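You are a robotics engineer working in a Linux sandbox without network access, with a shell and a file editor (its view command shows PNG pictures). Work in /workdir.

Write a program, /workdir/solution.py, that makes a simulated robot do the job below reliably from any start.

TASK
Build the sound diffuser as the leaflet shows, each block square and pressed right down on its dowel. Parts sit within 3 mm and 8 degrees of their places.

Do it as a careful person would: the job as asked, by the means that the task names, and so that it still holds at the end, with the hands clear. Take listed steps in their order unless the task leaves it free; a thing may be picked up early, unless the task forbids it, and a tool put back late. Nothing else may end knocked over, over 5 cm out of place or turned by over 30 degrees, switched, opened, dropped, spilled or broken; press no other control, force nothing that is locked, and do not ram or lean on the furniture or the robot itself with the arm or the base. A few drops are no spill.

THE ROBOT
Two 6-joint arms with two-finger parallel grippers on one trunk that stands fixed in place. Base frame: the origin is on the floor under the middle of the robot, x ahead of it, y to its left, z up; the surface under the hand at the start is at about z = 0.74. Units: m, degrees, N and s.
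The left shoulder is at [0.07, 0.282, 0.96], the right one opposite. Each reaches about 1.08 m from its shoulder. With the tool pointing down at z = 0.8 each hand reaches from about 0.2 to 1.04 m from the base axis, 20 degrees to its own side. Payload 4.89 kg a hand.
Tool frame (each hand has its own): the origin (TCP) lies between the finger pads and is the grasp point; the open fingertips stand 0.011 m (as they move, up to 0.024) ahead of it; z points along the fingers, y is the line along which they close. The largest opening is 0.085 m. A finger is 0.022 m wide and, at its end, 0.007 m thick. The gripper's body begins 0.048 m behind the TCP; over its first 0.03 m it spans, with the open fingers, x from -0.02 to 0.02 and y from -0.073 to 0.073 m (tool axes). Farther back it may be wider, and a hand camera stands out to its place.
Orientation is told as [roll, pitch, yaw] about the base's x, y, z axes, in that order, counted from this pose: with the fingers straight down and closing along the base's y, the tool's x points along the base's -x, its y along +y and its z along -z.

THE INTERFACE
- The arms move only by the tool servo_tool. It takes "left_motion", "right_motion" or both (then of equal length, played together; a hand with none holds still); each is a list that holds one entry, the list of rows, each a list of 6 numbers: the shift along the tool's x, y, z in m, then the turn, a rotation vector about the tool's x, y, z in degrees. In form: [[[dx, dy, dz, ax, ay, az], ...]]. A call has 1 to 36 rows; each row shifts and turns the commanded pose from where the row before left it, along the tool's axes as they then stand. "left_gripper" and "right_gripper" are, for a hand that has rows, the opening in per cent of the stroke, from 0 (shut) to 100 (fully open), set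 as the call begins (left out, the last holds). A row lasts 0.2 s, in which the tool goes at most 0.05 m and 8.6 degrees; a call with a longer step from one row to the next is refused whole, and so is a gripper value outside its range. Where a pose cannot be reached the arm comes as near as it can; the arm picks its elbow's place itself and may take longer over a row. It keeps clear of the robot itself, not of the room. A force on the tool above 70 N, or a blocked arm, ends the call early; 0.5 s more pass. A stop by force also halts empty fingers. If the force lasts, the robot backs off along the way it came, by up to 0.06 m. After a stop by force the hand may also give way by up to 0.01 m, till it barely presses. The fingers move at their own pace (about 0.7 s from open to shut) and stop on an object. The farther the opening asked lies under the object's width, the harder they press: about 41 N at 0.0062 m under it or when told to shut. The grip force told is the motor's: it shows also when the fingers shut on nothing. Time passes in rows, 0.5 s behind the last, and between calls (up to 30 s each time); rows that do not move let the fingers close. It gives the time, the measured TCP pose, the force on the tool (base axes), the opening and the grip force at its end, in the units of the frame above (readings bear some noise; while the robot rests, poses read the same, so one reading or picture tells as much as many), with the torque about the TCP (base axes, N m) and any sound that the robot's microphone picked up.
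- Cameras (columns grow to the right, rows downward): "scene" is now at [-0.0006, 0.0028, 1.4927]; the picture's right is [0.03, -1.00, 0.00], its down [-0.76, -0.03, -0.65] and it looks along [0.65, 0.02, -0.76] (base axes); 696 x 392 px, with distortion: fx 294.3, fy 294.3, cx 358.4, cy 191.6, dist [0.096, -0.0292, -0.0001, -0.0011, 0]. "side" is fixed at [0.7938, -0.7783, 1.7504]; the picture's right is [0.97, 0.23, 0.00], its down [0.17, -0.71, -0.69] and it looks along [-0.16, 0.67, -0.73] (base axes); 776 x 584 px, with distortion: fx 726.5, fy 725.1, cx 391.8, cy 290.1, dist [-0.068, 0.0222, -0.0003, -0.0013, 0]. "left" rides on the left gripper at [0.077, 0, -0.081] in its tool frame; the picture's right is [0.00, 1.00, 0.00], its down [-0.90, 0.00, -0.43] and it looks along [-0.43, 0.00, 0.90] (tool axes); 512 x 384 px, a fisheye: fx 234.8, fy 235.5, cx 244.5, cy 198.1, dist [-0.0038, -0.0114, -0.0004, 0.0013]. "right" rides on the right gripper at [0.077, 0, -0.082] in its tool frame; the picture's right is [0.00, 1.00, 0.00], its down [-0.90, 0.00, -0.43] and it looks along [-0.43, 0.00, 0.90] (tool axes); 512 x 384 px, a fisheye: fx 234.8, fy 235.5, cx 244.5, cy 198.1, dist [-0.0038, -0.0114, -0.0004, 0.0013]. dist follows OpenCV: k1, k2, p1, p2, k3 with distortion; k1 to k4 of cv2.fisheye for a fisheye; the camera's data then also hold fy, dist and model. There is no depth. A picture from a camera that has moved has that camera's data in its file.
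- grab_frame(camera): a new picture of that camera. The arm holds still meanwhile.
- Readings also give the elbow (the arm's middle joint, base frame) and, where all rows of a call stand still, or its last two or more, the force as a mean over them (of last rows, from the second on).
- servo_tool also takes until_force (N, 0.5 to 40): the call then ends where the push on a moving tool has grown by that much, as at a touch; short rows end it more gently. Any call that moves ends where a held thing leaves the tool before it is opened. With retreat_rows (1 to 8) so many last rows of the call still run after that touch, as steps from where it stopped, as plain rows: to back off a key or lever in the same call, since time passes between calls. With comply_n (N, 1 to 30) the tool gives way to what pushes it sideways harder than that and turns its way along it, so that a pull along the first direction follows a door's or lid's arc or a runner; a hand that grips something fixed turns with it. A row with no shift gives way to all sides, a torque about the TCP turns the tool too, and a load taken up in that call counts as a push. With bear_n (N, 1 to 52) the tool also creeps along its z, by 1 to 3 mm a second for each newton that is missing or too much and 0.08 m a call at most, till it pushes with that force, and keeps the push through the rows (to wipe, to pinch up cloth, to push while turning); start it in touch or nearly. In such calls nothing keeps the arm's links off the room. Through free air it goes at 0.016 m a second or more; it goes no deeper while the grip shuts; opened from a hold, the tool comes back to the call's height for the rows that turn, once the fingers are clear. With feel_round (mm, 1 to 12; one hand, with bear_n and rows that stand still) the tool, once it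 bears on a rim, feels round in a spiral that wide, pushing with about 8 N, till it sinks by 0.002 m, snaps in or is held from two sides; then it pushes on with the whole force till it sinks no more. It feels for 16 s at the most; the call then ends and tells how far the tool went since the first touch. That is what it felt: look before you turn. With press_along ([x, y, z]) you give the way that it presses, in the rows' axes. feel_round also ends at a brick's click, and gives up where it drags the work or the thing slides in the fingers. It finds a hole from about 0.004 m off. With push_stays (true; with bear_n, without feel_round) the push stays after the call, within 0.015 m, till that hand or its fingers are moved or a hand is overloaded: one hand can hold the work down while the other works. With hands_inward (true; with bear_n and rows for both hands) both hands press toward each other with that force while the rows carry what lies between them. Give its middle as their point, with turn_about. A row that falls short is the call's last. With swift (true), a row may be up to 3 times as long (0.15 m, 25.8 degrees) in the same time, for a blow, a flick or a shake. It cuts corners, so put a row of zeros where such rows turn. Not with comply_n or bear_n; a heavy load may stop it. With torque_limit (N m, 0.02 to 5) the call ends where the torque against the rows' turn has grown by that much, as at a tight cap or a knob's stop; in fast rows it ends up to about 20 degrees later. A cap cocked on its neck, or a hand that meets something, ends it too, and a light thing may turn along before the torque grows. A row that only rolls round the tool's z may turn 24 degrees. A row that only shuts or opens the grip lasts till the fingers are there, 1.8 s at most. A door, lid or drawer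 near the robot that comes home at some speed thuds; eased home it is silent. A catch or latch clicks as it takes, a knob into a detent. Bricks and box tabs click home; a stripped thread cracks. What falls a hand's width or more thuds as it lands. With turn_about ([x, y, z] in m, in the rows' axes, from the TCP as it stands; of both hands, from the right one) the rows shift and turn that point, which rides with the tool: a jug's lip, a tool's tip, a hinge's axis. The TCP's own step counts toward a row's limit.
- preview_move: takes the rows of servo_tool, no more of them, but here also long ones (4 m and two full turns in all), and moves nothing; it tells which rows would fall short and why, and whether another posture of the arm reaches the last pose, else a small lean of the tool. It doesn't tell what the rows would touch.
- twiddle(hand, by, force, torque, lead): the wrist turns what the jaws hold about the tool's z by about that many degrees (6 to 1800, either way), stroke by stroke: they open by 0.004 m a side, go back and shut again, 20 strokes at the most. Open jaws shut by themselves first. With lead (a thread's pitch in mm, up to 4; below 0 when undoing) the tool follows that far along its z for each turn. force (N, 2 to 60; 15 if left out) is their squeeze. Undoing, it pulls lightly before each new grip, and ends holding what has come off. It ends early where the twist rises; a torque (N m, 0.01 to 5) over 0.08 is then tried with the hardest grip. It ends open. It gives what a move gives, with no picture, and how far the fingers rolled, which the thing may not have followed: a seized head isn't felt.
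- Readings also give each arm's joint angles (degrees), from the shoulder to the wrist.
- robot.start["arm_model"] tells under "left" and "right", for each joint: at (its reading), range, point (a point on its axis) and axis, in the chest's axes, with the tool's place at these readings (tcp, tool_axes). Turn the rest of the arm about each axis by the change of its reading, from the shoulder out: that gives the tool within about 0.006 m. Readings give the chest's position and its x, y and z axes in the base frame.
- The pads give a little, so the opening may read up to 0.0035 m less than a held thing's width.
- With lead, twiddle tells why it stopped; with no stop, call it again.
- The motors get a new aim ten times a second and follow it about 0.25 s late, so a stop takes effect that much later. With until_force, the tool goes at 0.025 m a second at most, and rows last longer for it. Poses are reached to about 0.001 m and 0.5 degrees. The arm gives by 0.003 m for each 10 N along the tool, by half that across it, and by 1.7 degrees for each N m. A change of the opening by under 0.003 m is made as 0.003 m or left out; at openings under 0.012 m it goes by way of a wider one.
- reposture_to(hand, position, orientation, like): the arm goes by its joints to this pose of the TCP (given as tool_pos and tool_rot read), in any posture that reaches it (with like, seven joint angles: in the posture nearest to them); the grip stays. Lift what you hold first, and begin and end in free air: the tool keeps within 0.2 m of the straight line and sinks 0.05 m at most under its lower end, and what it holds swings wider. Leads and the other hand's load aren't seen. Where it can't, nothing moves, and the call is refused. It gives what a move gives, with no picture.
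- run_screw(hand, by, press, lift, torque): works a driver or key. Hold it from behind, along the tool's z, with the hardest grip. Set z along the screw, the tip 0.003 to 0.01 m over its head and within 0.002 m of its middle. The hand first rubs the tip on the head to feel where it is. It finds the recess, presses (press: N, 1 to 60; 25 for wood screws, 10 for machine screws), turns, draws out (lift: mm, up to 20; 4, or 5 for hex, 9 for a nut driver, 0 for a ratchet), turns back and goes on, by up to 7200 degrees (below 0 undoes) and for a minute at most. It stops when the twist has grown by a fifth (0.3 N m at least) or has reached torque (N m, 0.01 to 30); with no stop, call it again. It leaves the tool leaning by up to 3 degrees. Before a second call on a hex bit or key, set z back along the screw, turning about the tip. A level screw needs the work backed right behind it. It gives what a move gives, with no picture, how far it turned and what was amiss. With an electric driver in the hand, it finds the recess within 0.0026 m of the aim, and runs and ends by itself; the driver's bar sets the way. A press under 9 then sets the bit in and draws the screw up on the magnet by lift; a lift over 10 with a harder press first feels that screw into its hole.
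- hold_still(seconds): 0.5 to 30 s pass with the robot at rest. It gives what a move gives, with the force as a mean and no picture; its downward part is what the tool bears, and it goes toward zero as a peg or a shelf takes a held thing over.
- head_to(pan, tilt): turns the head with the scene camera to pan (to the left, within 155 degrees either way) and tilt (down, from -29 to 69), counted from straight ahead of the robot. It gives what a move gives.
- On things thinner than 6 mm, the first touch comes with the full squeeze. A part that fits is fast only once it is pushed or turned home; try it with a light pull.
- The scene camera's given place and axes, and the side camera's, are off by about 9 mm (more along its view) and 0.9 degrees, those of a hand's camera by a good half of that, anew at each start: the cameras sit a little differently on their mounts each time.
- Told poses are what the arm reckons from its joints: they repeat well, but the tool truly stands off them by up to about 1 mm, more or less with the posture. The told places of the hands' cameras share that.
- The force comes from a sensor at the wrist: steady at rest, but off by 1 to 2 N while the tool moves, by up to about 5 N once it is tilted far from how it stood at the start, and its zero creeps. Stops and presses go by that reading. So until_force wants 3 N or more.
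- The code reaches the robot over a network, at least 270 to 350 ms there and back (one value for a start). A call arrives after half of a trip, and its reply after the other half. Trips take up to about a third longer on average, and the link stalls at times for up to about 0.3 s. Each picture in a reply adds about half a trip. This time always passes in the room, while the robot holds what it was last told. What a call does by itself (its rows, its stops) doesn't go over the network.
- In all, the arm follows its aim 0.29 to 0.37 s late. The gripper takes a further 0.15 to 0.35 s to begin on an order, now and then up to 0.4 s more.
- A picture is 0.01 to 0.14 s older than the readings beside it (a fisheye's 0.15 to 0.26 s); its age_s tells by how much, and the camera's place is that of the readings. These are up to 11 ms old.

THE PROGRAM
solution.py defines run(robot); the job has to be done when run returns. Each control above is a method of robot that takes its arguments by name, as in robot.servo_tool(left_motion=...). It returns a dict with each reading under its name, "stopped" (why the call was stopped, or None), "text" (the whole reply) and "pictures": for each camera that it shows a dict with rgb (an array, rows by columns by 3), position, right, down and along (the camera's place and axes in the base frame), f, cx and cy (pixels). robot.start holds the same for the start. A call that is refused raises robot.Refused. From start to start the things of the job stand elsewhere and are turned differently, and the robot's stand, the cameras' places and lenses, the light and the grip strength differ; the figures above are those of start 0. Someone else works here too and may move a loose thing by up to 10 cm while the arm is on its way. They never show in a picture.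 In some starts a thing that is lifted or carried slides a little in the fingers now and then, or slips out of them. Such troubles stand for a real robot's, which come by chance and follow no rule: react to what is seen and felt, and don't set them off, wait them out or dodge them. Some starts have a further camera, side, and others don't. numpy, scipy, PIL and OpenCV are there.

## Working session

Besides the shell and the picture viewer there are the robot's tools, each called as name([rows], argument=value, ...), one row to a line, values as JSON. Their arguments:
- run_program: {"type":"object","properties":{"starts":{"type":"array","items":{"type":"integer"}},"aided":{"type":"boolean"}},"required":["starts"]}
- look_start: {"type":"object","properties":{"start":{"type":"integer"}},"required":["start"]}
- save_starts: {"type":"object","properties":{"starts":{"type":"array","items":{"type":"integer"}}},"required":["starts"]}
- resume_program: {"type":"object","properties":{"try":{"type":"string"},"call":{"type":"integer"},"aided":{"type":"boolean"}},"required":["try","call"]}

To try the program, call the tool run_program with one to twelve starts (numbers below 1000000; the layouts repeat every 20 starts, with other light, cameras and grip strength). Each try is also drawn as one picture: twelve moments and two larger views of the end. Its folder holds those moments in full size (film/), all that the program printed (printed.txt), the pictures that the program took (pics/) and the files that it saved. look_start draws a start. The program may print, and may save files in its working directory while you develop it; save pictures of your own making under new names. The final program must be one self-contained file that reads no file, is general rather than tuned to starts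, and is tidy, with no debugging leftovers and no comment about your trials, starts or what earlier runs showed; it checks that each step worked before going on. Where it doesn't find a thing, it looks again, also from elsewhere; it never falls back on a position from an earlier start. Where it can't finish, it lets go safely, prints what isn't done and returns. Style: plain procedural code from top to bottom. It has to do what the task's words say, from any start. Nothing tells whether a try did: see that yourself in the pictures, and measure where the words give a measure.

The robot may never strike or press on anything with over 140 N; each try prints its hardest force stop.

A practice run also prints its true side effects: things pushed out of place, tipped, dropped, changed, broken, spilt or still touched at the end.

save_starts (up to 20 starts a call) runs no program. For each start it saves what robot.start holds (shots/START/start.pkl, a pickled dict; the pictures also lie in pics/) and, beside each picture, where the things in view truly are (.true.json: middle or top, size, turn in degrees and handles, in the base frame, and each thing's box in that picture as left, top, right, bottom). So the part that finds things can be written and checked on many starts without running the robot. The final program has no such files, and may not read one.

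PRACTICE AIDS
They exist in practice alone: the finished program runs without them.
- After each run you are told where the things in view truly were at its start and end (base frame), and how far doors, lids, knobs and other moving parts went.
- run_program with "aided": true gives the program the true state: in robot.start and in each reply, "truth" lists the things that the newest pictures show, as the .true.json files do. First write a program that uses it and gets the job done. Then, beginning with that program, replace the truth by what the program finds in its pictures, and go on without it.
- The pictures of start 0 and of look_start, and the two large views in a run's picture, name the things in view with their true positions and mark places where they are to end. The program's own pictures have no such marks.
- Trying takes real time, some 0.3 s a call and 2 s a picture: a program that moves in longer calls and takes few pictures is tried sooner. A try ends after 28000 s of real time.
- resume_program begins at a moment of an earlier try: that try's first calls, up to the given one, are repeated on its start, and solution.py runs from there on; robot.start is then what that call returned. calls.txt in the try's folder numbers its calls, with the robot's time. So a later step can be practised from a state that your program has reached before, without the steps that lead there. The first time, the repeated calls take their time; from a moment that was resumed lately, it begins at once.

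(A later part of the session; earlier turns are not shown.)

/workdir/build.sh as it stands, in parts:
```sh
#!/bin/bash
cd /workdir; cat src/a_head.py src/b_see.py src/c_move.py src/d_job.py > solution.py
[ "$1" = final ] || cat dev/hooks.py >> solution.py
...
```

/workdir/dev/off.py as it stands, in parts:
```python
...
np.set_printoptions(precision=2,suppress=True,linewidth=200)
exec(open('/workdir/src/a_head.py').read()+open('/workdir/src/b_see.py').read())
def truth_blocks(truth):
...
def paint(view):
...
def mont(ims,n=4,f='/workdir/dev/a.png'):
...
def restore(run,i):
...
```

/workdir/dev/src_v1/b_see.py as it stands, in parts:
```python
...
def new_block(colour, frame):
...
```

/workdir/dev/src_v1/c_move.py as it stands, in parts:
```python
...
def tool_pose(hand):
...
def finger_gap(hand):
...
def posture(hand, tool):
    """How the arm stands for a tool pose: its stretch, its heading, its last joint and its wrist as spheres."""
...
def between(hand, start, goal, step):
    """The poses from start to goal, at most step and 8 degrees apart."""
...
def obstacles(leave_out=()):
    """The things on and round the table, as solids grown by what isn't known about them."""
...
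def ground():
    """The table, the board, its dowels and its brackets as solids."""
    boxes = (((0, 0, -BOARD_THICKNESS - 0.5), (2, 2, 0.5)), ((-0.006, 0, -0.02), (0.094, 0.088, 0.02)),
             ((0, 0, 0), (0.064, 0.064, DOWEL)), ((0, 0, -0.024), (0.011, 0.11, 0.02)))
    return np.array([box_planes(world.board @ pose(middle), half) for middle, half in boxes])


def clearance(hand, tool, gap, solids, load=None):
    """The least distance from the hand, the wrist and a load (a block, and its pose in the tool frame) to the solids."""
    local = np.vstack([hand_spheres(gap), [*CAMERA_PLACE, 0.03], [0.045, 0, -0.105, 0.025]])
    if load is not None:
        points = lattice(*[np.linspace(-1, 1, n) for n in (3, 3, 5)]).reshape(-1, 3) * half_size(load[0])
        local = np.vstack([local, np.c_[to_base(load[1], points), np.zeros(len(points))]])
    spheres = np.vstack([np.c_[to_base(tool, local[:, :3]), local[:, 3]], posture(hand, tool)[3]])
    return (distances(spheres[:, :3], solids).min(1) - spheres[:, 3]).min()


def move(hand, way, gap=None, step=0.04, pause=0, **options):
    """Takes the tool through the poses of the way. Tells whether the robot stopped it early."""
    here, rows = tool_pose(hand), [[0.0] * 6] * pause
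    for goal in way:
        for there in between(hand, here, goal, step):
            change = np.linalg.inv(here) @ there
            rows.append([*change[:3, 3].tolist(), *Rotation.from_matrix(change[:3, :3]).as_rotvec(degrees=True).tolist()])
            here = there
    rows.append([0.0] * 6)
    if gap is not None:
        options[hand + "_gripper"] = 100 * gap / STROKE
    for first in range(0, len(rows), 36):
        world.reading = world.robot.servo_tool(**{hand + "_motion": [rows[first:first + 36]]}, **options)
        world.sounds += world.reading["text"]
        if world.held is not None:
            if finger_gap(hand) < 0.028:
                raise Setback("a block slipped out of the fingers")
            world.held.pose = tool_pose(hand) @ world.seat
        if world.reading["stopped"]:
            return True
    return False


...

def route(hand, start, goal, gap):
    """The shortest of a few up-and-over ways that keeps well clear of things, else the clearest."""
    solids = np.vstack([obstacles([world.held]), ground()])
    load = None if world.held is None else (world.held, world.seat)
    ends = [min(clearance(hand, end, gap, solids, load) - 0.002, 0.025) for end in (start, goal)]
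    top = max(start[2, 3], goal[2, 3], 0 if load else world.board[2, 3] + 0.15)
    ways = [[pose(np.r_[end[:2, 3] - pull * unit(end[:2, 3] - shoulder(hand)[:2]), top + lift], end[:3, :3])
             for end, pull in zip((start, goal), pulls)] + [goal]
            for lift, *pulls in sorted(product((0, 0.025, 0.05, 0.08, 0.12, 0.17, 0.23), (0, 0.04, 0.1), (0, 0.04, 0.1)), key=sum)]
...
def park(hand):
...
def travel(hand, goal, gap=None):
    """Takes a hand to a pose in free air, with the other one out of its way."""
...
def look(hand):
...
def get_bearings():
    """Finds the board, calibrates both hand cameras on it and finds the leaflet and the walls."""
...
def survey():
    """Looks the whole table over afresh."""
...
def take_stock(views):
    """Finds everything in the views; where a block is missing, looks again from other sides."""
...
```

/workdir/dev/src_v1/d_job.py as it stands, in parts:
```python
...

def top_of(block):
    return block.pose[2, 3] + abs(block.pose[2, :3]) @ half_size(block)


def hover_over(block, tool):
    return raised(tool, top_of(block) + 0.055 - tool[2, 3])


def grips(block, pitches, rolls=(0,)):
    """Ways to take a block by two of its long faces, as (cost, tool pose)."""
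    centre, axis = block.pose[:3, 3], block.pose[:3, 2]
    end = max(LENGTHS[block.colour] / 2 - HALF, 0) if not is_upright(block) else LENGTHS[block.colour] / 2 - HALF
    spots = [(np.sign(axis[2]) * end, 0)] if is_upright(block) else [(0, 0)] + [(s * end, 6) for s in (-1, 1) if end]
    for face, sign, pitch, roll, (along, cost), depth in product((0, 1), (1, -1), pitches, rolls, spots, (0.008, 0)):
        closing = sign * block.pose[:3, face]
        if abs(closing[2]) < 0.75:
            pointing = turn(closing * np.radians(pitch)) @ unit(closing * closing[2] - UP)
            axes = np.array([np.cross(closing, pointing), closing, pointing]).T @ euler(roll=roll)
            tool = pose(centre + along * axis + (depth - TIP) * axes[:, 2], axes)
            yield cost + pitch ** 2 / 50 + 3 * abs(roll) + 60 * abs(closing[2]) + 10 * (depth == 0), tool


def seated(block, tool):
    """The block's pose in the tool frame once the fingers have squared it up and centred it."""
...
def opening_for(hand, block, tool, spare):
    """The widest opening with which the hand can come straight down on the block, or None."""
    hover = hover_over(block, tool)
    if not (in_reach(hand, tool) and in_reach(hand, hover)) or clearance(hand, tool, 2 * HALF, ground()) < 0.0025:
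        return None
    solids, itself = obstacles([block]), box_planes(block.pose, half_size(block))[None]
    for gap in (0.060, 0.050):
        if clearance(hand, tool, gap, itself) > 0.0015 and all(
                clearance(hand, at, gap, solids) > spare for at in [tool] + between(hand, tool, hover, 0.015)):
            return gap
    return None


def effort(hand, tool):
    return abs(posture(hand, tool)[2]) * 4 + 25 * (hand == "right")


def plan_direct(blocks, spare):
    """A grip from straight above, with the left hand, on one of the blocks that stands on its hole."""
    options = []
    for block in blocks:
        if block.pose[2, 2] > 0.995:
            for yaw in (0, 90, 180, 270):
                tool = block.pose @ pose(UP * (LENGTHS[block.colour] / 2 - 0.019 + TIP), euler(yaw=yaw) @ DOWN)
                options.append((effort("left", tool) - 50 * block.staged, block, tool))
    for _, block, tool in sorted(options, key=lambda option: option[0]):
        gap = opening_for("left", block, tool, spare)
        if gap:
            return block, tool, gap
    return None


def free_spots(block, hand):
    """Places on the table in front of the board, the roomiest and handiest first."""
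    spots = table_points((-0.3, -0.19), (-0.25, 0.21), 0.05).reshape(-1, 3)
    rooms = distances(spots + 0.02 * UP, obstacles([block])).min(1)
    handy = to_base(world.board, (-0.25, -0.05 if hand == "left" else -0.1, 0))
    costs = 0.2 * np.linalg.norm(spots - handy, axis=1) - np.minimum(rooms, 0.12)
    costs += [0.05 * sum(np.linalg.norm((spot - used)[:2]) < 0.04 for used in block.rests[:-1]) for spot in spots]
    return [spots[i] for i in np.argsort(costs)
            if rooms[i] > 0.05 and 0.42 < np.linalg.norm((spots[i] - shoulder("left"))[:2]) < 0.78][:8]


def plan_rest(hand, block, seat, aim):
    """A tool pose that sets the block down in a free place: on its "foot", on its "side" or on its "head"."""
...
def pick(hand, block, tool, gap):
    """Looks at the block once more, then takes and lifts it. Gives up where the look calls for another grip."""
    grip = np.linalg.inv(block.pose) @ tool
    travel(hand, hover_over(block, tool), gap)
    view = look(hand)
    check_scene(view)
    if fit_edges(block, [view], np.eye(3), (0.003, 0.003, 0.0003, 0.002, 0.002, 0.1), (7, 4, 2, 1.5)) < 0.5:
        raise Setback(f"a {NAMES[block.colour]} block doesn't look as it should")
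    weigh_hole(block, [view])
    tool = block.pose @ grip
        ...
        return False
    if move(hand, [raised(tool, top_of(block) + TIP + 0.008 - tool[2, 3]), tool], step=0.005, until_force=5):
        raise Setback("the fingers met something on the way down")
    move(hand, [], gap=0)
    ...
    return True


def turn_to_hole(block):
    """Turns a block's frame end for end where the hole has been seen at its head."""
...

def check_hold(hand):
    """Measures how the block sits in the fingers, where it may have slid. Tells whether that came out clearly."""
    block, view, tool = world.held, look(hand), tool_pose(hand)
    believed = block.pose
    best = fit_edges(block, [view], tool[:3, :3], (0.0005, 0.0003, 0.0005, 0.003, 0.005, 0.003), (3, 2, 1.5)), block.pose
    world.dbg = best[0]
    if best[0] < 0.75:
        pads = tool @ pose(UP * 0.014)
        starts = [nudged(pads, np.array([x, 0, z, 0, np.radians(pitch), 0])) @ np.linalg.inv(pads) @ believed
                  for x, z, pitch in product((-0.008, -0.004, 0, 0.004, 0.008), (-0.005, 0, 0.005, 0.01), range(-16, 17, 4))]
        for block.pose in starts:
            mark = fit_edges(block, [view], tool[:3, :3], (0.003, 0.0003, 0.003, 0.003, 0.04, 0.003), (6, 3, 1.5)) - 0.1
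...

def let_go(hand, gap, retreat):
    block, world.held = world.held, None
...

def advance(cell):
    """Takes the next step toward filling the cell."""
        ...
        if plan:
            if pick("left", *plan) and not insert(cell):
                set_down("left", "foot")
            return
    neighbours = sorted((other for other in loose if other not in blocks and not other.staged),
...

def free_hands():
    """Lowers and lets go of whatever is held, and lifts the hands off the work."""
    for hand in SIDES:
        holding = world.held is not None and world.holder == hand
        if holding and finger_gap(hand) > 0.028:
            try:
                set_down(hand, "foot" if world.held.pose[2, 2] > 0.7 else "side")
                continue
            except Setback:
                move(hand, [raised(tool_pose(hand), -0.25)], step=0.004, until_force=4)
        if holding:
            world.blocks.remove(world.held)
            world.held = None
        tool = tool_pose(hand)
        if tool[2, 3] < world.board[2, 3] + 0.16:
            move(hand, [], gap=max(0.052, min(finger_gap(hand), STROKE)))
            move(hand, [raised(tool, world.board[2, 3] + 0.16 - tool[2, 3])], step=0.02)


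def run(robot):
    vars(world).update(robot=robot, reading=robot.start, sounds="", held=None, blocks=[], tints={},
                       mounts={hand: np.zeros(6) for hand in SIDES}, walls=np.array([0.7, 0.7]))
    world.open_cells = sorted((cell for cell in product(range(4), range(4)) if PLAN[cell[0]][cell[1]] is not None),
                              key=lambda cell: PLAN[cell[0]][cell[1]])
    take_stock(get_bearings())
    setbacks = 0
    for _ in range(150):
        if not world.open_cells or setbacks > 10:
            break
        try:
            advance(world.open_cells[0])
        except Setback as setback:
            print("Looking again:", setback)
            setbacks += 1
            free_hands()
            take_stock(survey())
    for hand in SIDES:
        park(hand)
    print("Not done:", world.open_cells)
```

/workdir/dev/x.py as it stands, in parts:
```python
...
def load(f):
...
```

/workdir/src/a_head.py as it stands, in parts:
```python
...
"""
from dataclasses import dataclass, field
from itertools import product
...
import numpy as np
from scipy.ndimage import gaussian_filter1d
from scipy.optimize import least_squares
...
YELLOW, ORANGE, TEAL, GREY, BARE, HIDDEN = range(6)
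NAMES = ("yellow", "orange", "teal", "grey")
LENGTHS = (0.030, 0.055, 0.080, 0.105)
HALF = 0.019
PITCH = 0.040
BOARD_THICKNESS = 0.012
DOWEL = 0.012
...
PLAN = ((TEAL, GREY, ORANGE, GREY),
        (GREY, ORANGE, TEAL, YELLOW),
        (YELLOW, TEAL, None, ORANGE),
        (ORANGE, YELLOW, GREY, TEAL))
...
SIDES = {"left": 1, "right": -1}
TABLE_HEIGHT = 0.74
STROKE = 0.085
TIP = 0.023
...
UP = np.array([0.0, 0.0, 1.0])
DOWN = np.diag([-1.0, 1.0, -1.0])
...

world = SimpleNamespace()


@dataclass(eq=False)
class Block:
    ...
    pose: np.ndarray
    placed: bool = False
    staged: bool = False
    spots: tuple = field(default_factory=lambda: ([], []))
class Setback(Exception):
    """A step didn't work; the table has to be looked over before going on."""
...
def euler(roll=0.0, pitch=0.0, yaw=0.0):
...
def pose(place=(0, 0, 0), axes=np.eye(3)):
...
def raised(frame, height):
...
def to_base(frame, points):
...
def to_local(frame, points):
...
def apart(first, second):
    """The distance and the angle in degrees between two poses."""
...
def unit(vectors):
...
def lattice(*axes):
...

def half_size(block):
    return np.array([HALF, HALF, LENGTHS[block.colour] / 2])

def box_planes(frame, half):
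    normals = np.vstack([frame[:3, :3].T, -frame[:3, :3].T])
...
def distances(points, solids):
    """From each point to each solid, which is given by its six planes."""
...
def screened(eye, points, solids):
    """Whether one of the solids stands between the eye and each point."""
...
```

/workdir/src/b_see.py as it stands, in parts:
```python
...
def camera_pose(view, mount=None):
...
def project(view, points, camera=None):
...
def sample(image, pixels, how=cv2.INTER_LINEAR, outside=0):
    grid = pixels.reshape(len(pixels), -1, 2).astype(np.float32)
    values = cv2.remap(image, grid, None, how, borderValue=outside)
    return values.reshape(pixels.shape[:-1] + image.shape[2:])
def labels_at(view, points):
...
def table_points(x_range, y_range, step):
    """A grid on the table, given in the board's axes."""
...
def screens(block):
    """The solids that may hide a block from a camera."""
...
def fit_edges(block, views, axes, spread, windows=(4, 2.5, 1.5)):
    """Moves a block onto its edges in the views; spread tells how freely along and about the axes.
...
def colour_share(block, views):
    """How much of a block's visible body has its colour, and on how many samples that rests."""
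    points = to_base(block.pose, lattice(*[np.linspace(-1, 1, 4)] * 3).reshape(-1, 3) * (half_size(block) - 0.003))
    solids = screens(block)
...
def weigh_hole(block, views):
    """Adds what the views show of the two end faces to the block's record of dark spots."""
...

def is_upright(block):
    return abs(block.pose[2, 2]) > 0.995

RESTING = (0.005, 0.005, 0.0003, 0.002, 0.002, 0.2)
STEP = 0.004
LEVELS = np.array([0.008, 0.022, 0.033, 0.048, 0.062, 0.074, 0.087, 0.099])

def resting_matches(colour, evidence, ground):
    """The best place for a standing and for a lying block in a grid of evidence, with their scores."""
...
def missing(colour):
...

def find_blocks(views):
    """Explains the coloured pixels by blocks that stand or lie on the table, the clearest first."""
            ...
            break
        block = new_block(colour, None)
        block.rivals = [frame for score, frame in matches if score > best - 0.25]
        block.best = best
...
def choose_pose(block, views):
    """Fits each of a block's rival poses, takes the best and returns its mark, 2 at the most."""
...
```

```bash
cd /workdir; python - <<'EOF'
def sub(f,a,b):
    s=open(f).read(); assert s.count(a)==1,(f,a,s.count(a)); open(f,'w').write(s.replace(a,b))
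def cut(f,a,b,new):
    s=open(f).read(); i=s.index(a); j=s.index(b,i) if b else len(s); open(f,'w').write(s[:i]+new+s[j:])
A,B,C,D=['src/'+x for x in ('a_head.py','b_see.py','c_move.py','d_job.py')]
cut(C,'def move(hand','def route(','''def move(hand, way, gap=None, step=0.04, **options):
    """Takes the tool through the poses of the way. Tells whether the robot stopped it early."""
    poses = [world.aims[hand]]
    for goal in way:
        poses += between(hand, poses[-1], goal, step)
    poses.append(poses[-1])
    if gap is not None:
        options[hand + "_gripper"] = 100 * gap / STROKE
    for first in range(0, len(poses) - 1, 36):
        part = np.array(poses[first:first + 37])
        changes = np.linalg.inv(part[:-1]) @ part[1:]
        rows = np.c_[changes[:, :3, 3], Rotation.from_matrix(changes[:, :3, :3]).as_rotvec(degrees=True)]
        world.reading = world.robot.servo_tool(**{hand + "_motion": [rows.tolist()]}, **options)
        keep_track(hand, part[-1])
        if world.reading["stopped"]:
            return True
    return False


def keep_track(hand, aim):
    """Notes the pose that the arm now aims at, what was heard and where the held block is."""
    tool, stopped = tool_pose(hand), world.reading["stopped"]
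    if stopped:
        aim = raised(aim, tool[2, 3] - aim[2, 3])
    distance, angle = apart(aim, tool)
    pressing = not stopped and np.linalg.norm(world.reading[hand + "_force"]) > 8
    world.aims[hand] = aim if pressing or (distance < 0.003 and angle < 1.2) else tool
    world.sounds += world.reading["text"]
    if world.held is not None and world.holder == hand:
        world.held.pose = tool @ world.seat
        if finger_gap(hand) < 0.028:
            world.held = None
            raise Setback("a block slipped out of the fingers")


def move_freely(hand, way, **options):
    """A move that is to touch nothing and to arrive."""
    for part in (way, way[-1:]):
        if move(hand, part, **options):
            raise Setback("the arm was stopped")
        if apart(tool_pose(hand), way[-1])[0] < 0.003:
            return
    if apart(tool_pose(hand), way[-1])[0] > 0.01:
        raise Setback("the arm fell short")


def line_up(hand, tool, heights, point):
    """Comes down over a tool pose by way of the heights, making good by how much a point of the tool stands off.

    Returns the pose to aim at for the rest of the way.
    """
    for height in heights:
        miss = to_base(tool_pose(hand), point) - to_base(world.aims[hand], point)
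        aim = pose(-miss * [1, 1, 0]) @ tool
        move_freely(hand, [raised(aim, height)], step=0.01)
    return aim


''')
sub(C,'''((0, 0, 0), (0.064, 0.064, DOWEL)), ((0, 0, -0.024), (0.011, 0.11, 0.02)))
''','''((0, 0, -0.024), (0.011, 0.11, 0.02)),
             *((cell_middle(*cell), (0.0045, 0.0045, DOWEL)) for cell in world.open_cells))
''')
sub(A,'''def half_size(block):''','''def cell_middle(row, column):
    return (1.5 - row) * PITCH, (1.5 - column) * PITCH, 0


def half_size(block):''')

sub(D,'''    solids, itself = obstacles([block]), box_planes(block.pose, half_size(block))[None]
''','''    solids, itself = obstacles([block]), box_planes(block.pose, half_size(block))[None]
    palm = lattice(np.linspace(-0.02, 0.02, 5), [0], [-0.026, -0.04]).reshape(-1, 3)
    if distances(to_base(tool, palm), itself).min() < 0.002:
        return None
''')
cut(D,'def effort(','def free_spots','''def effort(hand, tool):
    """A grip's cost, which is higher where it has been tried before without filling a cell."""
    repeats = sum(distance < 0.008 and angle < 8 for distance, angle in (apart(tool, old) for old in world.tried_grips))
    return abs(posture(hand, tool)[2]) * 4 + 25 * (hand == "right") + 60 * repeats


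def plan_direct(blocks, spare):
    """A grip from straight above, with the left hand, on one of the blocks that stands on its hole."""
    options = []
    for block, yaw in product(blocks, (0, 90, 180, 270)):
        if block.pose[2, 2] > 0.995:
            tool = block.pose @ pose(UP * (LENGTHS[block.colour] / 2 - 0.019 + TIP), euler(yaw=yaw) @ DOWN)
            options.append((effort("left", tool) - 50 * block.staged, block, tool))
    for _, block, tool in sorted(options, key=lambda option: option[0]):
        gap = opening_for("left", block, tool, spare)
        if gap:
            return block, tool, gap
    return None


''')
sub(D,'for used in block.rests[:-1])','for used in world.tried_spots)')
sub(D,'''    end = max(LENGTHS[block.colour] / 2 - HALF, 0) if not is_upright(block) else LENGTHS[block.colour] / 2 - HALF
    spots = [(np.sign(axis[2]) * end, 0)] if is_upright(block) else [(0, 0)] + [(s * end, 6) for s in (-1, 1) if end]
''','''    end = LENGTHS[block.colour] / 2 - HALF
    spots = [(0, 0)] + [(sign * end, 6) for sign in (-1, 1) if end > 0]
    if is_upright(block):
        spots = [(np.sign(axis[2]) * end, 0)]
''')
cut(D,'''    if move(hand, [raised(tool, top_of(block) + TIP''','def turn_to_hole','''    world.tried_grips.append(tool)
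    above = top_of(block) + TIP + 0.008 - tool[2, 3]
    tool = line_up(hand, tool, [above + 0.01, above], UP * TIP)
    if move(hand, [tool], step=0.005, until_force=5):
        raise Setback("the fingers met something on the way down")
    move(hand, [], gap=0)
    if not -0.004 < finger_gap(hand) - 2 * HALF < 0.010:
        raise Setback("the fingers didn't close on the block's faces")
    world.held, world.holder, world.seat = block, hand, seated(block, tool_pose(hand))
    move_freely(hand, [hover_over(block, tool)], step=0.02)
    if abs(finger_gap(hand) - 2 * HALF) > 0.004:
        raise Setback("a block sits askew in the fingers")
    return True


''')
cut(D,'def let_go(','def advance(','''def let_go(hand, gap, height):
    world.held = None
    move(hand, [], gap=gap)
    move_freely(hand, [raised(world.aims[hand], height)], step=0.02)


def set_down(hand, aim):
    """Sets the held block down on the free table in front of the board."""
    block = world.held
    for height in (0.03, 0.012):
        tool = plan_rest(hand, block, world.seat, aim)
        if tool is None:
            raise Setback("no place to set a block down")
        travel(hand, raised(tool, height))
        if height > 0.02:
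            check_hold(hand)
    rest = tool @ world.seat
    world.tried_spots.append(rest[:3, 3])
    if not move(hand, [raised(tool, -0.02)], step=0.0025, until_force=4):
        raise Setback("the table wasn't felt")
    if abs(block.pose[2, 3] - rest[2, 3]) > 0.004:
        check_hold(hand)
    if abs(block.pose[2, 3] - rest[2, 3]) > 0.008:
        raise Setback("a block met something on the way down")
    block.pose, block.staged = pose(np.r_[block.pose[:2, 3], rest[2, 3]], rest[:3, :3]), True
    let_go(hand, 0.06, hover_over(block, tool)[2, 3] - tool[2, 3])


def cell_pose(row, column):
    """Where the block of that cell is to end."""
    return world.board @ pose(cell_middle(row, column) + UP * LENGTHS[PLAN[row][column]] / 2)


def find_dowel(home):
    """Lowers the held block till its hole has taken the dowel, trying a little to each side where it bumps."""
    block = world.held
    rims = [DOWEL] + [LENGTHS[other.colour] for other in world.blocks
                      if other.placed and np.linalg.norm((other.pose - home)[:2, 3]) < 1.6 * PITCH]
    travel("left", raised(home @ np.linalg.inv(world.seat), max(rims) + 0.018))
    heights = [max(rims) + 0.009, max(rims) + 0.004]
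    if not check_hold("left"):
        raise Setback("it can't be seen how a block sits in the fingers")
    for shift in FEELS:
        tool = pose(np.r_[shift, 0] / 1000) @ home @ np.linalg.inv(world.seat)
        if clearance("left", tool, 2 * HALF, np.vstack([obstacles([block]), ground()])) < 0.001:
            break
        tool = line_up("left", tool, heights, to_base(world.seat, -UP * half_size(block)[2]))
        slow = {rim + offset for rim in rims for offset in (0.003, 0.001, -0.001, -0.003, -0.005)}
        way = [raised(tool, height) for height in sorted(slow, reverse=True) if height < heights[-1]]
        move("left", way + [raised(tool, -0.003)], step=0.005, until_force=7)
        if (block.pose - home)[2, 3] > DOWEL - 0.0035:
            check_hold("left")
        height = (block.pose - home)[2, 3]
        if height < DOWEL - 0.0035:
            return
        heights = [height + 0.004, height + 0.003]
        move_freely("left", [raised(world.aims["left"], 0.005)])
    move_freely("left", [raised(world.aims["left"], max(rims) + 0.018 - (block.pose - home)[2, 3])], step=0.01)
    raise Setback("a block didn't go onto its dowel")


def insert(cell):
    """Puts the held block onto the cell's dowel and presses it home."""
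    block, world.sounds = world.held, ""
    home = max((cell_pose(*cell) @ pose(axes=euler(yaw=yaw)) for yaw in (0, 90, 180, 270)),
               key=lambda frame: -(frame @ np.linalg.inv(world.seat))[0, 0])
    find_dowel(home)
    move("left", [raised(world.aims["left"], -0.033)], step=0.0015, until_force=24)
    snapped = "snap" in world.sounds and (block.pose - home)[2, 3] < 0.002
    block.pose = home
    let_go("left", 0.052, 0.045)
    if not snapped:
        press_home(block, cell)
    fill(block, cell)


def press_home(block, cell):
    """Presses on a block's top with shut fingers till the top is at its right height."""
    tool = pose(to_base(cell_pose(*cell), UP * (half_size(block)[2] + 0.024)), world.board[:3, :3] @ DOWN)
    travel("left", raised(tool, 0.04), 0)
    for force in (32, 40):
        aim = line_up("left", tool, [0.025, 0.015], UP * TIP)
        touched = move("left", [raised(aim, -0.045)], step=0.002, until_force=force)
        height = tool_pose("left")[2, 3] - tool[2, 3]
        move_freely("left", [raised(aim, 0.035)], step=0.02)
        if touched and abs(height) < 0.003:
            return
    raise Setback("a block didn't go home")


def fill(block, cell):
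    block.pose, block.placed = cell_pose(*cell), True
    world.open_cells.remove(cell)
    world.tried_grips, world.tried_spots, world.setbacks = [], [], 0


''')
sub(D,'''            if pick("left", *plan) and not insert(cell):
                set_down("left", "foot")
''','''            if pick("left", *plan):
                insert(cell)
''')
sub(D,'''    for block in blocks:
        if block.staged and not is_upright''','''    for block in blocks:
        offset = to_local(cell_pose(*cell), block.pose[:3, 3])
        if is_upright(block) and np.linalg.norm(offset[:2]) < 0.003 and offset[2] < 0.008 and world.setbacks < 3:
            press_home(block, cell)
            fill(block, cell)
            return
        if block.staged and not is_upright''')
cut(D,'def free_hands(',None,'''def free_hands():
    """Sets down whatever is held and lifts the hands off the work."""
    for _ in range(2):
        if world.held is not None:
            with suppress(Setback, world.robot.Refused):
                set_down(world.holder, "foot" if world.held.pose[2, 2] > 0.7 else "side")
    if world.held is not None:
        with suppress(Setback, world.robot.Refused):
            move(world.holder, [raised(world.aims[world.holder], -0.3)], step=0.004, until_force=4)
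        world.held = None
    for hand in SIDES:
        lift = world.board[2, 3] + 0.19 - tool_pose(hand)[2, 3]
        if lift > 0:
            with suppress(world.robot.Refused):
                if finger_gap(hand) > 0.028:
                    move(hand, [], gap=min(max(0.052, finger_gap(hand)), STROKE))
                move(hand, [raised(world.aims[hand], lift)], step=0.02)


def run(robot):
    cells = [(row, column) for colour in range(4) for row, column in product(range(4), range(4))
             if PLAN[row][column] == colour]
    vars(world).update(robot=robot, reading=robot.start, sounds="", held=None, blocks=[], tints={}, open_cells=cells,
                       mounts={hand: np.zeros(6) for hand in SIDES}, walls=np.array([0.7, 0.7]),
                       board=pose(UP * TABLE_HEIGHT), tried_grips=[], tried_spots=[], setbacks=0)
    world.aims = {hand: tool_pose(hand) for hand in SIDES}
    oriented = surveyed = False
    while world.open_cells and world.setbacks < 8 and len(world.tried_grips) < 24:
        try:
            if not surveyed:
                views = survey() if oriented else get_bearings()
                oriented = True
                take_stock(views)
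                surveyed = True
            advance(world.open_cells[0])
        except (Setback, robot.Refused) as setback:
            print(f"Looking again: {setback}.")
            world.setbacks, surveyed = world.setbacks + 1, False
            free_hands()
    for hand in SIDES if oriented else ():
        with suppress(Setback, robot.Refused):
            park(hand)
    for row, column in world.open_cells:
        print(f"Not done: the {NAMES[PLAN[row][column]]} block in row {row + 1}, column {column + 1}.")
    if not world.open_cells:
        print("All fifteen blocks are pressed home.")
''')
sub(A,'from dataclasses','from contextlib import suppress\nfrom dataclasses')
sub(A,'''
world = SimpleNamespace()
''','''# Where to try for a dowel, in mm from where it was seen.
FEELS = ((0, 0), (0, 0), (1.5, 0), (-1.5, 0), (0, 1.5), (0, -1.5), (3, 0), (-3, 0), (0, 3), (0, -3),
         (2.2, 2.2), (-2.2, -2.2), (2.2, -2.2), (-2.2, 2.2))

world = SimpleNamespace()
''')
sub(B,'''        block = new_block(colour, None)
''','''        block = Block(colour, None)
''')
EOF
grep -hA16 -m1 BLOCKS runs/007_start{0,5,13,15}/log.txt runs/006_start1/log.txt | grep -oE "h-?[01] [0-9.]+" | cut -d' ' -f2 | sort | head -12 | xargs; grep -h "^SUR" runs/007_start*/log.txt | head -3
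```

```text
1.65 1.68 1.71 1.71 1.72 1.72 1.72 1.74 1.75 1.75 1.75 1.76
SUR 6 [700. 500.] [152.6  27.  -12. ]
SUR 16 [380. 496.] [152.7  28.  -12. ]
SUR 9 [380. 496.] [152.  27. -12.]
```

```bash
cd /workdir; python - <<'EOF'
def sub(f,a,b):
    s=open(f).read(); assert s.count(a)==1,(f,a,s.count(a)); open(f,'w').write(s.replace(a,b))
def cut(f,a,b,new):
    s=open(f).read(); i=s.index(a); j=s.index(b,i) if b else len(s); open(f,'w').write(s[:i]+new+s[j:])
A,B,C,D=['src/'+x for x in ('a_head.py','b_see.py','c_move.py','d_job.py')]
sub(D,"if finger_gap(hand) > 0.028:\n                    move(hand, [], gap=min","if finger_gap(hand) > 0.004:\n                    move(hand, [], gap=min")
sub(A,"    placed: bool = False\n","    mark: float = 0.0\n    placed: bool = False\n")
sub(A,'''def box_planes(''','''def body_points(block, counts, margin=0.0):
    """A lattice that fills the block, in its own frame."""
    return lattice(*[np.linspace(-1, 1, count) for count in counts]).reshape(-1, 3) * (half_size(block) + margin)


def top_of(block):
    return block.pose[2, 3] + abs(block.pose[2, :3]) @ half_size(block)


def is_upright(block):
    return abs(block.pose[2, 2]) > 0.995


def rests_on_table(block):
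    foot = 2 * block.pose[2, 3] - top_of(block)
    return abs(block.pose[2, :3]).max() > 0.995 and foot < world.board[2, 3] - BOARD_THICKNESS + 0.005


def loose_blocks():
    return [block for block in world.blocks if not block.placed]


def box_planes(''')
cut(D,'def top_of(','def hover_over','')
sub(C,'''        points = lattice(*[np.linspace(-1, 1, n) for n in (3, 3, 5)]).reshape(-1, 3) * half_size(load[0])
        local = np.vstack([local, np.c_[to_base(load[1], points), np.zeros(len(points))]])
''','''        points = to_base(load[1], body_points(load[0], (3, 3, 5)))
        local = np.vstack([local, np.c_[points, np.zeros(len(points))]])
''')
sub(B,"lattice(*[np.linspace(-1, 1, 4)] * 3).reshape(-1, 3) * (half_size(block) - 0.003))","body_points(block, (4, 4, 4), -0.003))")
cut(B,'def is_upright(','RESTING =','')
sub(B,"STEP = 0.004\n","TUMBLED = (0.004, 0.004, 0.004, 0.15, 0.15, 0.15)\nSTEP = 0.004\n")
cut(B,'def find_blocks(',None,'''def choose_pose(block, rivals, views, spread):
    """Fits a block from each of the rival poses and keeps the best, with its mark of 2 at the most."""
    fits = []
    for block.pose in rivals:
        fits.append((fit_edges(block, views, np.eye(3), spread) + colour_share(block, views)[0], block.pose))
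    block.mark, block.pose = max(fits, key=lambda fit: fit[0])
    return [frame for _, frame in fits]


def find_resting(views):
    """Explains the coloured pixels by blocks that stand or lie on the table, the clearest first."""
    ground = table_points((-0.42, world.walls[0]), (-0.52, world.walls[1]), STEP)
    cells = ground + UP * LEVELS[:, None, None, None]
    labels = np.array([labels_at(view, cells) for view in views])
    votes = [(labels == label).sum(0) for label in range(HIDDEN)]
    evidence = np.float32((np.array(votes[:BARE]) - 2 * votes[BARE]) / (sum(votes) + 1))
    likely = evidence.max(0) > 0

    def rule_out(frame, half):
        inside = likely.copy()
        inside[likely] = distances(cells[likely], box_planes(frame, half)[None])[:, 0] < 0.001
        evidence[:, inside] = -1

    rule_out(world.board, (0.1, 0.088, 0.1))
    options = {colour: resting_matches(colour, evidence[colour], ground) for colour in range(4) if missing(colour)}
    rivals = {}
    while options:
        colour = max(options, key=lambda c: max(score for score, _ in options[c]))
        matches = options.pop(colour)
        best = max(score for score, _ in matches)
        if best < 0.1:
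            break
        block = Block(colour, np.eye(4))
        rivals[block] = choose_pose(block, [frame for score, frame in matches if score > best - 0.25], views, RESTING)
        world.blocks.append(block)
        rule_out(block.pose, half_size(block))
        if missing(colour):
            options[colour] = resting_matches(colour, evidence[colour], ground)
    for block, frames in rivals.items():
        choose_pose(block, frames, views, RESTING)


def unexplained(view):
    """A view's labels, less the pixels that the known blocks account for."""
    labels = view.labels.copy()
    for block in world.blocks:
        hull = cv2.convexHull(np.int32(project(view, to_base(block.pose, body_points(block, (3, 3, 5), 0.003)))))
        covered = cv2.fillConvexPoly(np.zeros_like(labels), hull, 1) > 0
        labels[covered & np.isin(labels, (block.colour, BARE))] = HIDDEN
    return labels


def room_for(colour, cells, views):
    """For each cell of a grid, the evidence from -2 to 1 that an unknown block of the colour fills it."""
    pixels = [project(view, cells) for view in views]
    labels = np.array([sample(view.labels, spots, cv2.INTER_NEAREST, HIDDEN) for view, spots in zip(views, pixels)])
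    hits = sum(sample(unexplained(view), spots, cv2.INTER_NEAREST, HIDDEN) == colour
               for view, spots in zip(views, pixels))
    likely = (hits > 0) & (cells[..., 2] > world.board[2, 3] - BOARD_THICKNESS)
    solids = np.vstack([screens(None), [box_planes(world.board @ pose(-0.02 * UP), (0.088, 0.088, 0.02))]])
    misses = sum((seen[likely] != colour) & (seen[likely] != HIDDEN)
                 & ~screened(camera_pose(view)[:3, 3], cells[likely], solids) for view, seen in zip(views, labels))
    evidence = np.full(hits.shape, -1.0)
    evidence[likely] = np.where(distances(cells[likely], solids).min(1) < -0.003, -2,
                                (hits[likely] - 2 * misses) / (hits[likely] + misses + 2))
    return evidence


def find_tumbled(colour, views):
    """The best guess at a block of the colour that lies anyhow, on the board or on other blocks."""
    block, random = Block(colour, np.eye(4)), np.random.default_rng(len(views))
    cells = table_points((-0.42, world.walls[0]), (-0.52, world.walls[1]), 0.01)
    cells = cells + UP * np.arange(0.005, 0.2, 0.01)[:, None, None, None]
    evidence = gaussian_filter(np.maximum(room_for(colour, cells, views), 0), 1.2)
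    middle = cells[np.unravel_index(evidence.argmax(), evidence.shape)]
    axis = STEP * np.arange(-26, 27)
    evidence = gaussian_filter(room_for(colour, middle + lattice(axis, axis, axis), views), 0.6)
    points, count = body_points(block, (4, 4, 7), -0.002), 1500
    places, turns = random.normal(0, 0.012, (count, 3)), Rotation.from_quat(random.normal(size=(count, 4)))
    scores = np.full(count, -np.inf)
    for reach in 0.012 * 0.97 ** np.arange(90):
        new_places = places + random.normal(0, reach / 2, places.shape)
        new_turns = Rotation.from_rotvec(random.normal(0, 18 * reach, places.shape)) * turns
        spots = points @ new_turns.as_matrix().swapaxes(1, 2) + new_places[:, None]
        new_scores = map_coordinates(evidence, ((spots - axis[0]) / STEP).T, order=1, cval=-1).mean(0)
        better = new_scores > scores
        places[better], turns[better], scores[better] = new_places[better], new_turns[better], new_scores[better]
        keep = np.argsort(-scores)[:max(24, int(0.93 * len(scores)))]
        places, turns, scores = places[keep], turns[keep], scores[keep]
    rivals = [pose(middle + place, axes) for place, axes in zip(places, turns.as_matrix())]
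    choose_pose(block, rivals, views, TUMBLED)
    choose_pose(block, [block.pose], views, TUMBLED)
    if block.pose[2, 2] < 0:
        block.pose = block.pose @ pose(axes=euler(roll=180))
    return block


def find_blocks(views):
    """Finds the loose blocks afresh: first those that rest on the table, then any that have tumbled."""
    staged = [block for block in loose_blocks() if block.staged]
    world.blocks = [block for block in world.blocks if block.placed]
    find_resting(views)
    doubtful = [block for block in loose_blocks() if block.mark < 1.55]
    world.blocks = [block for block in world.blocks if block not in doubtful]
    for colour in range(4):
        for _ in range(missing(colour)):
            block = find_tumbled(colour, views)
            for rival in doubtful:
                if rival.colour == colour and apart(rival.pose, block.pose)[0] < 0.02 and rival.mark > block.mark - 0.1:
                    block = rival
            if block.mark < 0.9:
                break
            world.blocks.append(block)
    for block in loose_blocks():
        weigh_hole(block, views)
        block.staged = any(apart(old.pose, block.pose)[0] < 0.005 for old in staged)


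def measure_hold(view):
    """Fits the held block to a picture, trying ever farther from where it was gripped. Returns the fit's mark."""
    block, axes = world.held, view.tool[:3, :3]
    pads = view.tool @ pose(UP * 0.014)
    seat = np.linalg.inv(pads) @ block.pose
    down = unit(-axes[2] * [1, 0, 1])
    snug, easy = (0.0007, 0.0003, 0.0007, 0.003, 0.007, 0.003), (0.002, 0.0003, 0.003, 0.003, 0.03, 0.003)
    slides = [(0.02 + drop / 0.4, down * drop, 0) for drop in np.arange(0, 0.021, 0.003)]
    twists = [(0.08 + np.hypot(x, z) / 0.3 + abs(pitch) / 300, (x, 0, z), pitch) for x, z, pitch in
              product(np.arange(-0.01, 0.011, 0.005), np.arange(-0.024, 0.019, 0.006), range(-30, 31, 6))]
    best = -1, block.pose
    for starts, spread, windows, enough in (([(0, (0, 0, 0), 0)], snug, (3, 2, 1.5), 1.85),
                                            (slides, easy, (5, 3, 1.5), 1.65), (twists, easy, (7, 3, 1.5), 0)):
        for cost, shift, pitch in starts:
            block.pose = pads @ pose(shift, euler(pitch=pitch)) @ seat
            share = colour_share(block, [view])[0]
            if share + 1.2 - cost > best[0]:
                mark = fit_edges(block, [view], axes, spread, windows) + colour_share(block, [view])[0] - cost
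                best = max(best, (mark, block.pose), key=lambda fit: fit[0])
        if best[0] > enough:
            break
    block.pose = best[1]
    return best[0]
''')
sub(B,'''    grid = pixels.reshape(len(pixels), -1, 2).astype(np.float32)
''','''    grid = np.float32(pixels.reshape(-1, pixels.shape[-2] if pixels.ndim > 2 else 1, 2))
''')
sub(A,'import gaussian_filter1d','import gaussian_filter, gaussian_filter1d, map_coordinates')
cut(D,'def check_hold(','def let_go','''def check_hold(hand):
    """Measures how the block sits in the fingers, where it may have slid. Tells whether that came out clearly."""
    view = look(hand)
    clear = measure_hold(view) > 1.3
    if clear:
        world.seat = np.linalg.inv(view.tool) @ world.held.pose
    world.held.pose = view.tool @ world.seat
    return clear


''')
EOF
cat > dev/t5.py <<'EOF'
exec(open('/workdir/dev/off.py').read())
rng=np.random.default_rng(0)
for run in sys.argv[1:]:
    M=pickle.load(open(f'runs/{run}/meta.pkl','rb')); E=[]; T=time.time()
    for i,m in enumerate(M):
        if not any(b[3] for b in m['blocks']) or (run=='007_start15' and i>60) or i>75: continue
        v=restore(M,i); b=world.held; R=v.tool[:3,:3]; p=b.pose.copy()
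        t=min([t for t in m['truth'] if t['name'].startswith(NAMES[b.colour]+' d')],key=lambda t:np.linalg.norm(t['centre']-b.pose[:3,3]))
        d=(t['centre']-b.pose[:3,3])@R*1000
        r=measure_hold(v); e=(t['centre']-b.pose[:3,3])@R*1000; a=Rotation.from_matrix(b.pose[:3,:3]@p[:3,:3].T).as_rotvec(degrees=True)@R
        if abs(d).max()>2.2 or r<1.75 or abs(e).max()>2: print('  ',i,NAMES[b.colour],'true',d.round(1),'tilt',t['tilt'],'mark %.2f'%r,'err',e.round(1),a[1].round(1),'toolz %.2f'%R[2,2])
        q=b.pose.copy(); s=rng.uniform(.002,.012); w=rng.choice([0,0,1])*rng.uniform(-12,12); pads=v.tool@pose(UP*.014)
        b.pose=raised(pads@pose(axes=euler(pitch=w))@np.linalg.inv(pads)@q,s); r2=measure_hold(v); dd,an=apart(q,b.pose)
        if dd>.002 or an>2.5: print('    syn',i,NAMES[b.colour],'s %.1f w %.0f -> %.2f (%.2f) off %.1f %.1f'%(s*1000,w,r2,r,dd*1000,an),'toolz %.2f'%R[2,2])
        E.append(r)
    print(run,len(E),np.percentile(E,[10,50]),time.time()-T)
EOF
export OMP_NUM_THREADS=1; (python dev/t5.py 006_start1 007_start0 007_start5 > /tmp/a.txt 2>&1 &  python dev/t5.py 007_start13 007_start15 >/tmp/b.txt 2>&1; wait); cat /tmp/a.txt /tmp/b.txt
```

```text
   33 orange true [-0.   0.7  4.3] tilt 0 mark 1.92 err [-0.3  0.5  0.8] -0.7 toolz -1.00
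   35 orange true [-0.7  0.1 -2.8] tilt 90 mark 1.88 err [ 0.9  0.  -0.8] 0.2 toolz -1.00
   41 orange true [0.1 0.7 9.5] tilt 0 mark 1.92 err [-0.2  0.7  0.2] 1.0 toolz -1.00
   57 grey true [-0.5  1.2  4.6] tilt 0 mark 1.88 err [-0.5  1.1 -0.5] 0.6 toolz -1.00
006_start1 21 [1.79 1.86] 3.0085513591766357
    syn 19 yellow s 3.5 w 7 -> 1.87 (1.85) off 0.8 2.5 toolz -1.00
   58 teal true [-1.  -0.5 -2.3] tilt 91 mark 1.86 err [ 0.7 -0.7 -0.6] 0.4 toolz -0.91
   70 grey true [ 0.3  0.5 -3.3] tilt 90 mark 1.97 err [ 1.4  0.4 -1.3] 0.2 toolz -0.98
007_start0 25 [1.83 1.88] 23.582025289535522
    syn 17 yellow s 7.1 w -10 -> 1.72 (1.95) off 1.5 8.9 toolz -1.00
   29 orange true [-0.4 -0.2 -1.3] tilt 0 mark 1.81 err [-0.7 -0.3 -2.1] 3.3 toolz -0.82
    syn 40 orange s 7.5 w 0 -> 1.84 (1.81) off 2.0 0.2 toolz -0.82
    syn 56 teal s 10.6 w -11 -> 1.85 (1.84) off 2.2 3.6 toolz -0.82
   64 grey true [-0.9  0.4  0.3] tilt 1 mark 1.73 err [-1.2  0.   0.6] -0.4 toolz -1.00
007_start5 22 [1.82 1.89] 7.588546514511108
   49 orange true [ 1.4  0.3 -2.6] tilt 89 mark 1.87 err [ 1.5  0.3 -1.8] 0.1 toolz -0.81
007_start13 20 [1.84 1.93] 3.498469114303589
   42 orange true [-0.9 -0.1 -3.5] tilt 0 mark 1.96 err [-0.5 -0.6 -1.8] 0.3 toolz -1.00
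   43 orange true [ -1.4  -0.1 -24.2] tilt 0 mark 1.82 err [-1.1 -0.2 -1.2] -1.1 toolz -1.00
   45 orange true [-0.5 -0.  -3.6] tilt 1 mark 1.81 err [-1.4 -0.5 -1.7] 0.7 toolz -1.00
   46 orange true [ -1.1  -1.3 -26.1] tilt 0 mark 1.80 err [-1.5 -1.3 -1.1] -1.0 toolz -1.00
   47 orange true [  5.9  -0.  -36.7] tilt 25 mark 1.68 err [  6.7  -0.1 -38.1] -0.2 toolz -0.91
    syn 47 orange s 8.3 w -1 -> 1.71 (1.68) off 37.2 25.1 toolz -0.91
007_start15 9 [1.77 1.83] 14.5074143409729
```

```bash
cd /workdir; python - <<'EOF'
def sub(f,a,b):
    s=open(f).read(); assert s.count(a)==1,(f,a,s.count(a)); open(f,'w').write(s.replace(a,b))
A,B,C,D=['src/'+x for x in ('a_head.py','b_see.py','c_move.py','d_job.py')]
sub(B,'''    snug, easy = (0.0007, 0.0003, 0.0007, 0.003, 0.007, 0.003), (0.002, 0.0003, 0.003, 0.003, 0.03, 0.003)
    slides = [(0.02 + drop / 0.4,''','''    snug, slid, askew = ((x, 0.0003, z, 0.003, pitch, 0.003)
                         for x, z, pitch in ((0.0007, 0.0007, 0.007), (0.001, 0.003, 0.01), (0.003, 0.003, 0.04)))
    slides = [(0.03 + drop / 0.5,''')
sub(B,'(slides, easy, (5, 3, 1.5), 1.65), (twists, easy, (7, 3, 1.5), 0)','(slides, slid, (5, 3, 1.5), 1.75), (twists, askew, (7, 3, 1.5), 0)')
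EOF
cat > dev/t6.py <<'EOF'
exec(open('/workdir/dev/off.py').read())
ims=[]
for run in sys.argv[1:]:
    M=pickle.load(open(f'runs/{run}/meta.pkl','rb')); E=[]
    for i,m in enumerate(M):
        if len(m['blocks'])<15 or m['gap']>.07 or i>{'007_start15':38}.get(run,75): continue
        v=restore(M,i); L=unexplained(v)
        a=[]
        for c in range(4):
            k=cv2.erode(np.uint8(L==c),np.ones((5,5))); n,_,st,ce=cv2.connectedComponentsWithStats(k)
            a.append(st[1:,4].max() if n>1 else 0)
        E.append(a)
        if max(a)>60: 
            v.labels=L; ims.append((max(a),run,i,a,cv2.resize(paint(v),None,fx=.7,fy=.7)))
    print(run,len(E),np.max(E,0),np.percentile(E,80,axis=0))
ims.sort(key=lambda x:-x[0]); ims=ims[::max(1,len(ims)//8)][:8]; print([x[1:4] for x in ims]); mont([x[4] for x in ims])
EOF
export OMP_NUM_THREADS=1; python dev/t6.py 006_start1 007_start0 007_start5 007_start13 007_start15
```

```text
006_start1 42 [ 154  121 4197 4233] [ 15.4   3.8  26.4 995.6]
007_start0 51 [ 114  128 4227 5682] [ 10.   0. 162. 669.]
007_start5 46 [ 809  164 4348 3494] [ 80.   4. 135. 991.]
007_start13 42 [ 758  131 5226 6780] [  24.4    0.   209.2 1274.8]
007_start15 8 [ 107    3    5 1781] [  53.6    0.     1.8 1345.2]
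[('007_start13', 60, [0, 0, 0, np.int32(6780)]), ('007_start0', 60, [np.int32(1), 0, np.int32(1723), np.int32(15)]), ('006_start1', 58, [0, 0, 0, np.int32(1276)]), ('006_start1', 33, [np.int32(118), np.int32(3), 0, np.int32(749)]), ('007_start5', 75, [0, 0, np.int32(46), np.int32(558)]), ('007_start0', 67, [0, 0, 0, np.int32(411)]), ('007_start13', 69, [0, 0, 0, np.int32(293)]), ('007_start0', 63, [np.int32(1), np.int32(1), np.int32(162), np.int32(220)])]
```

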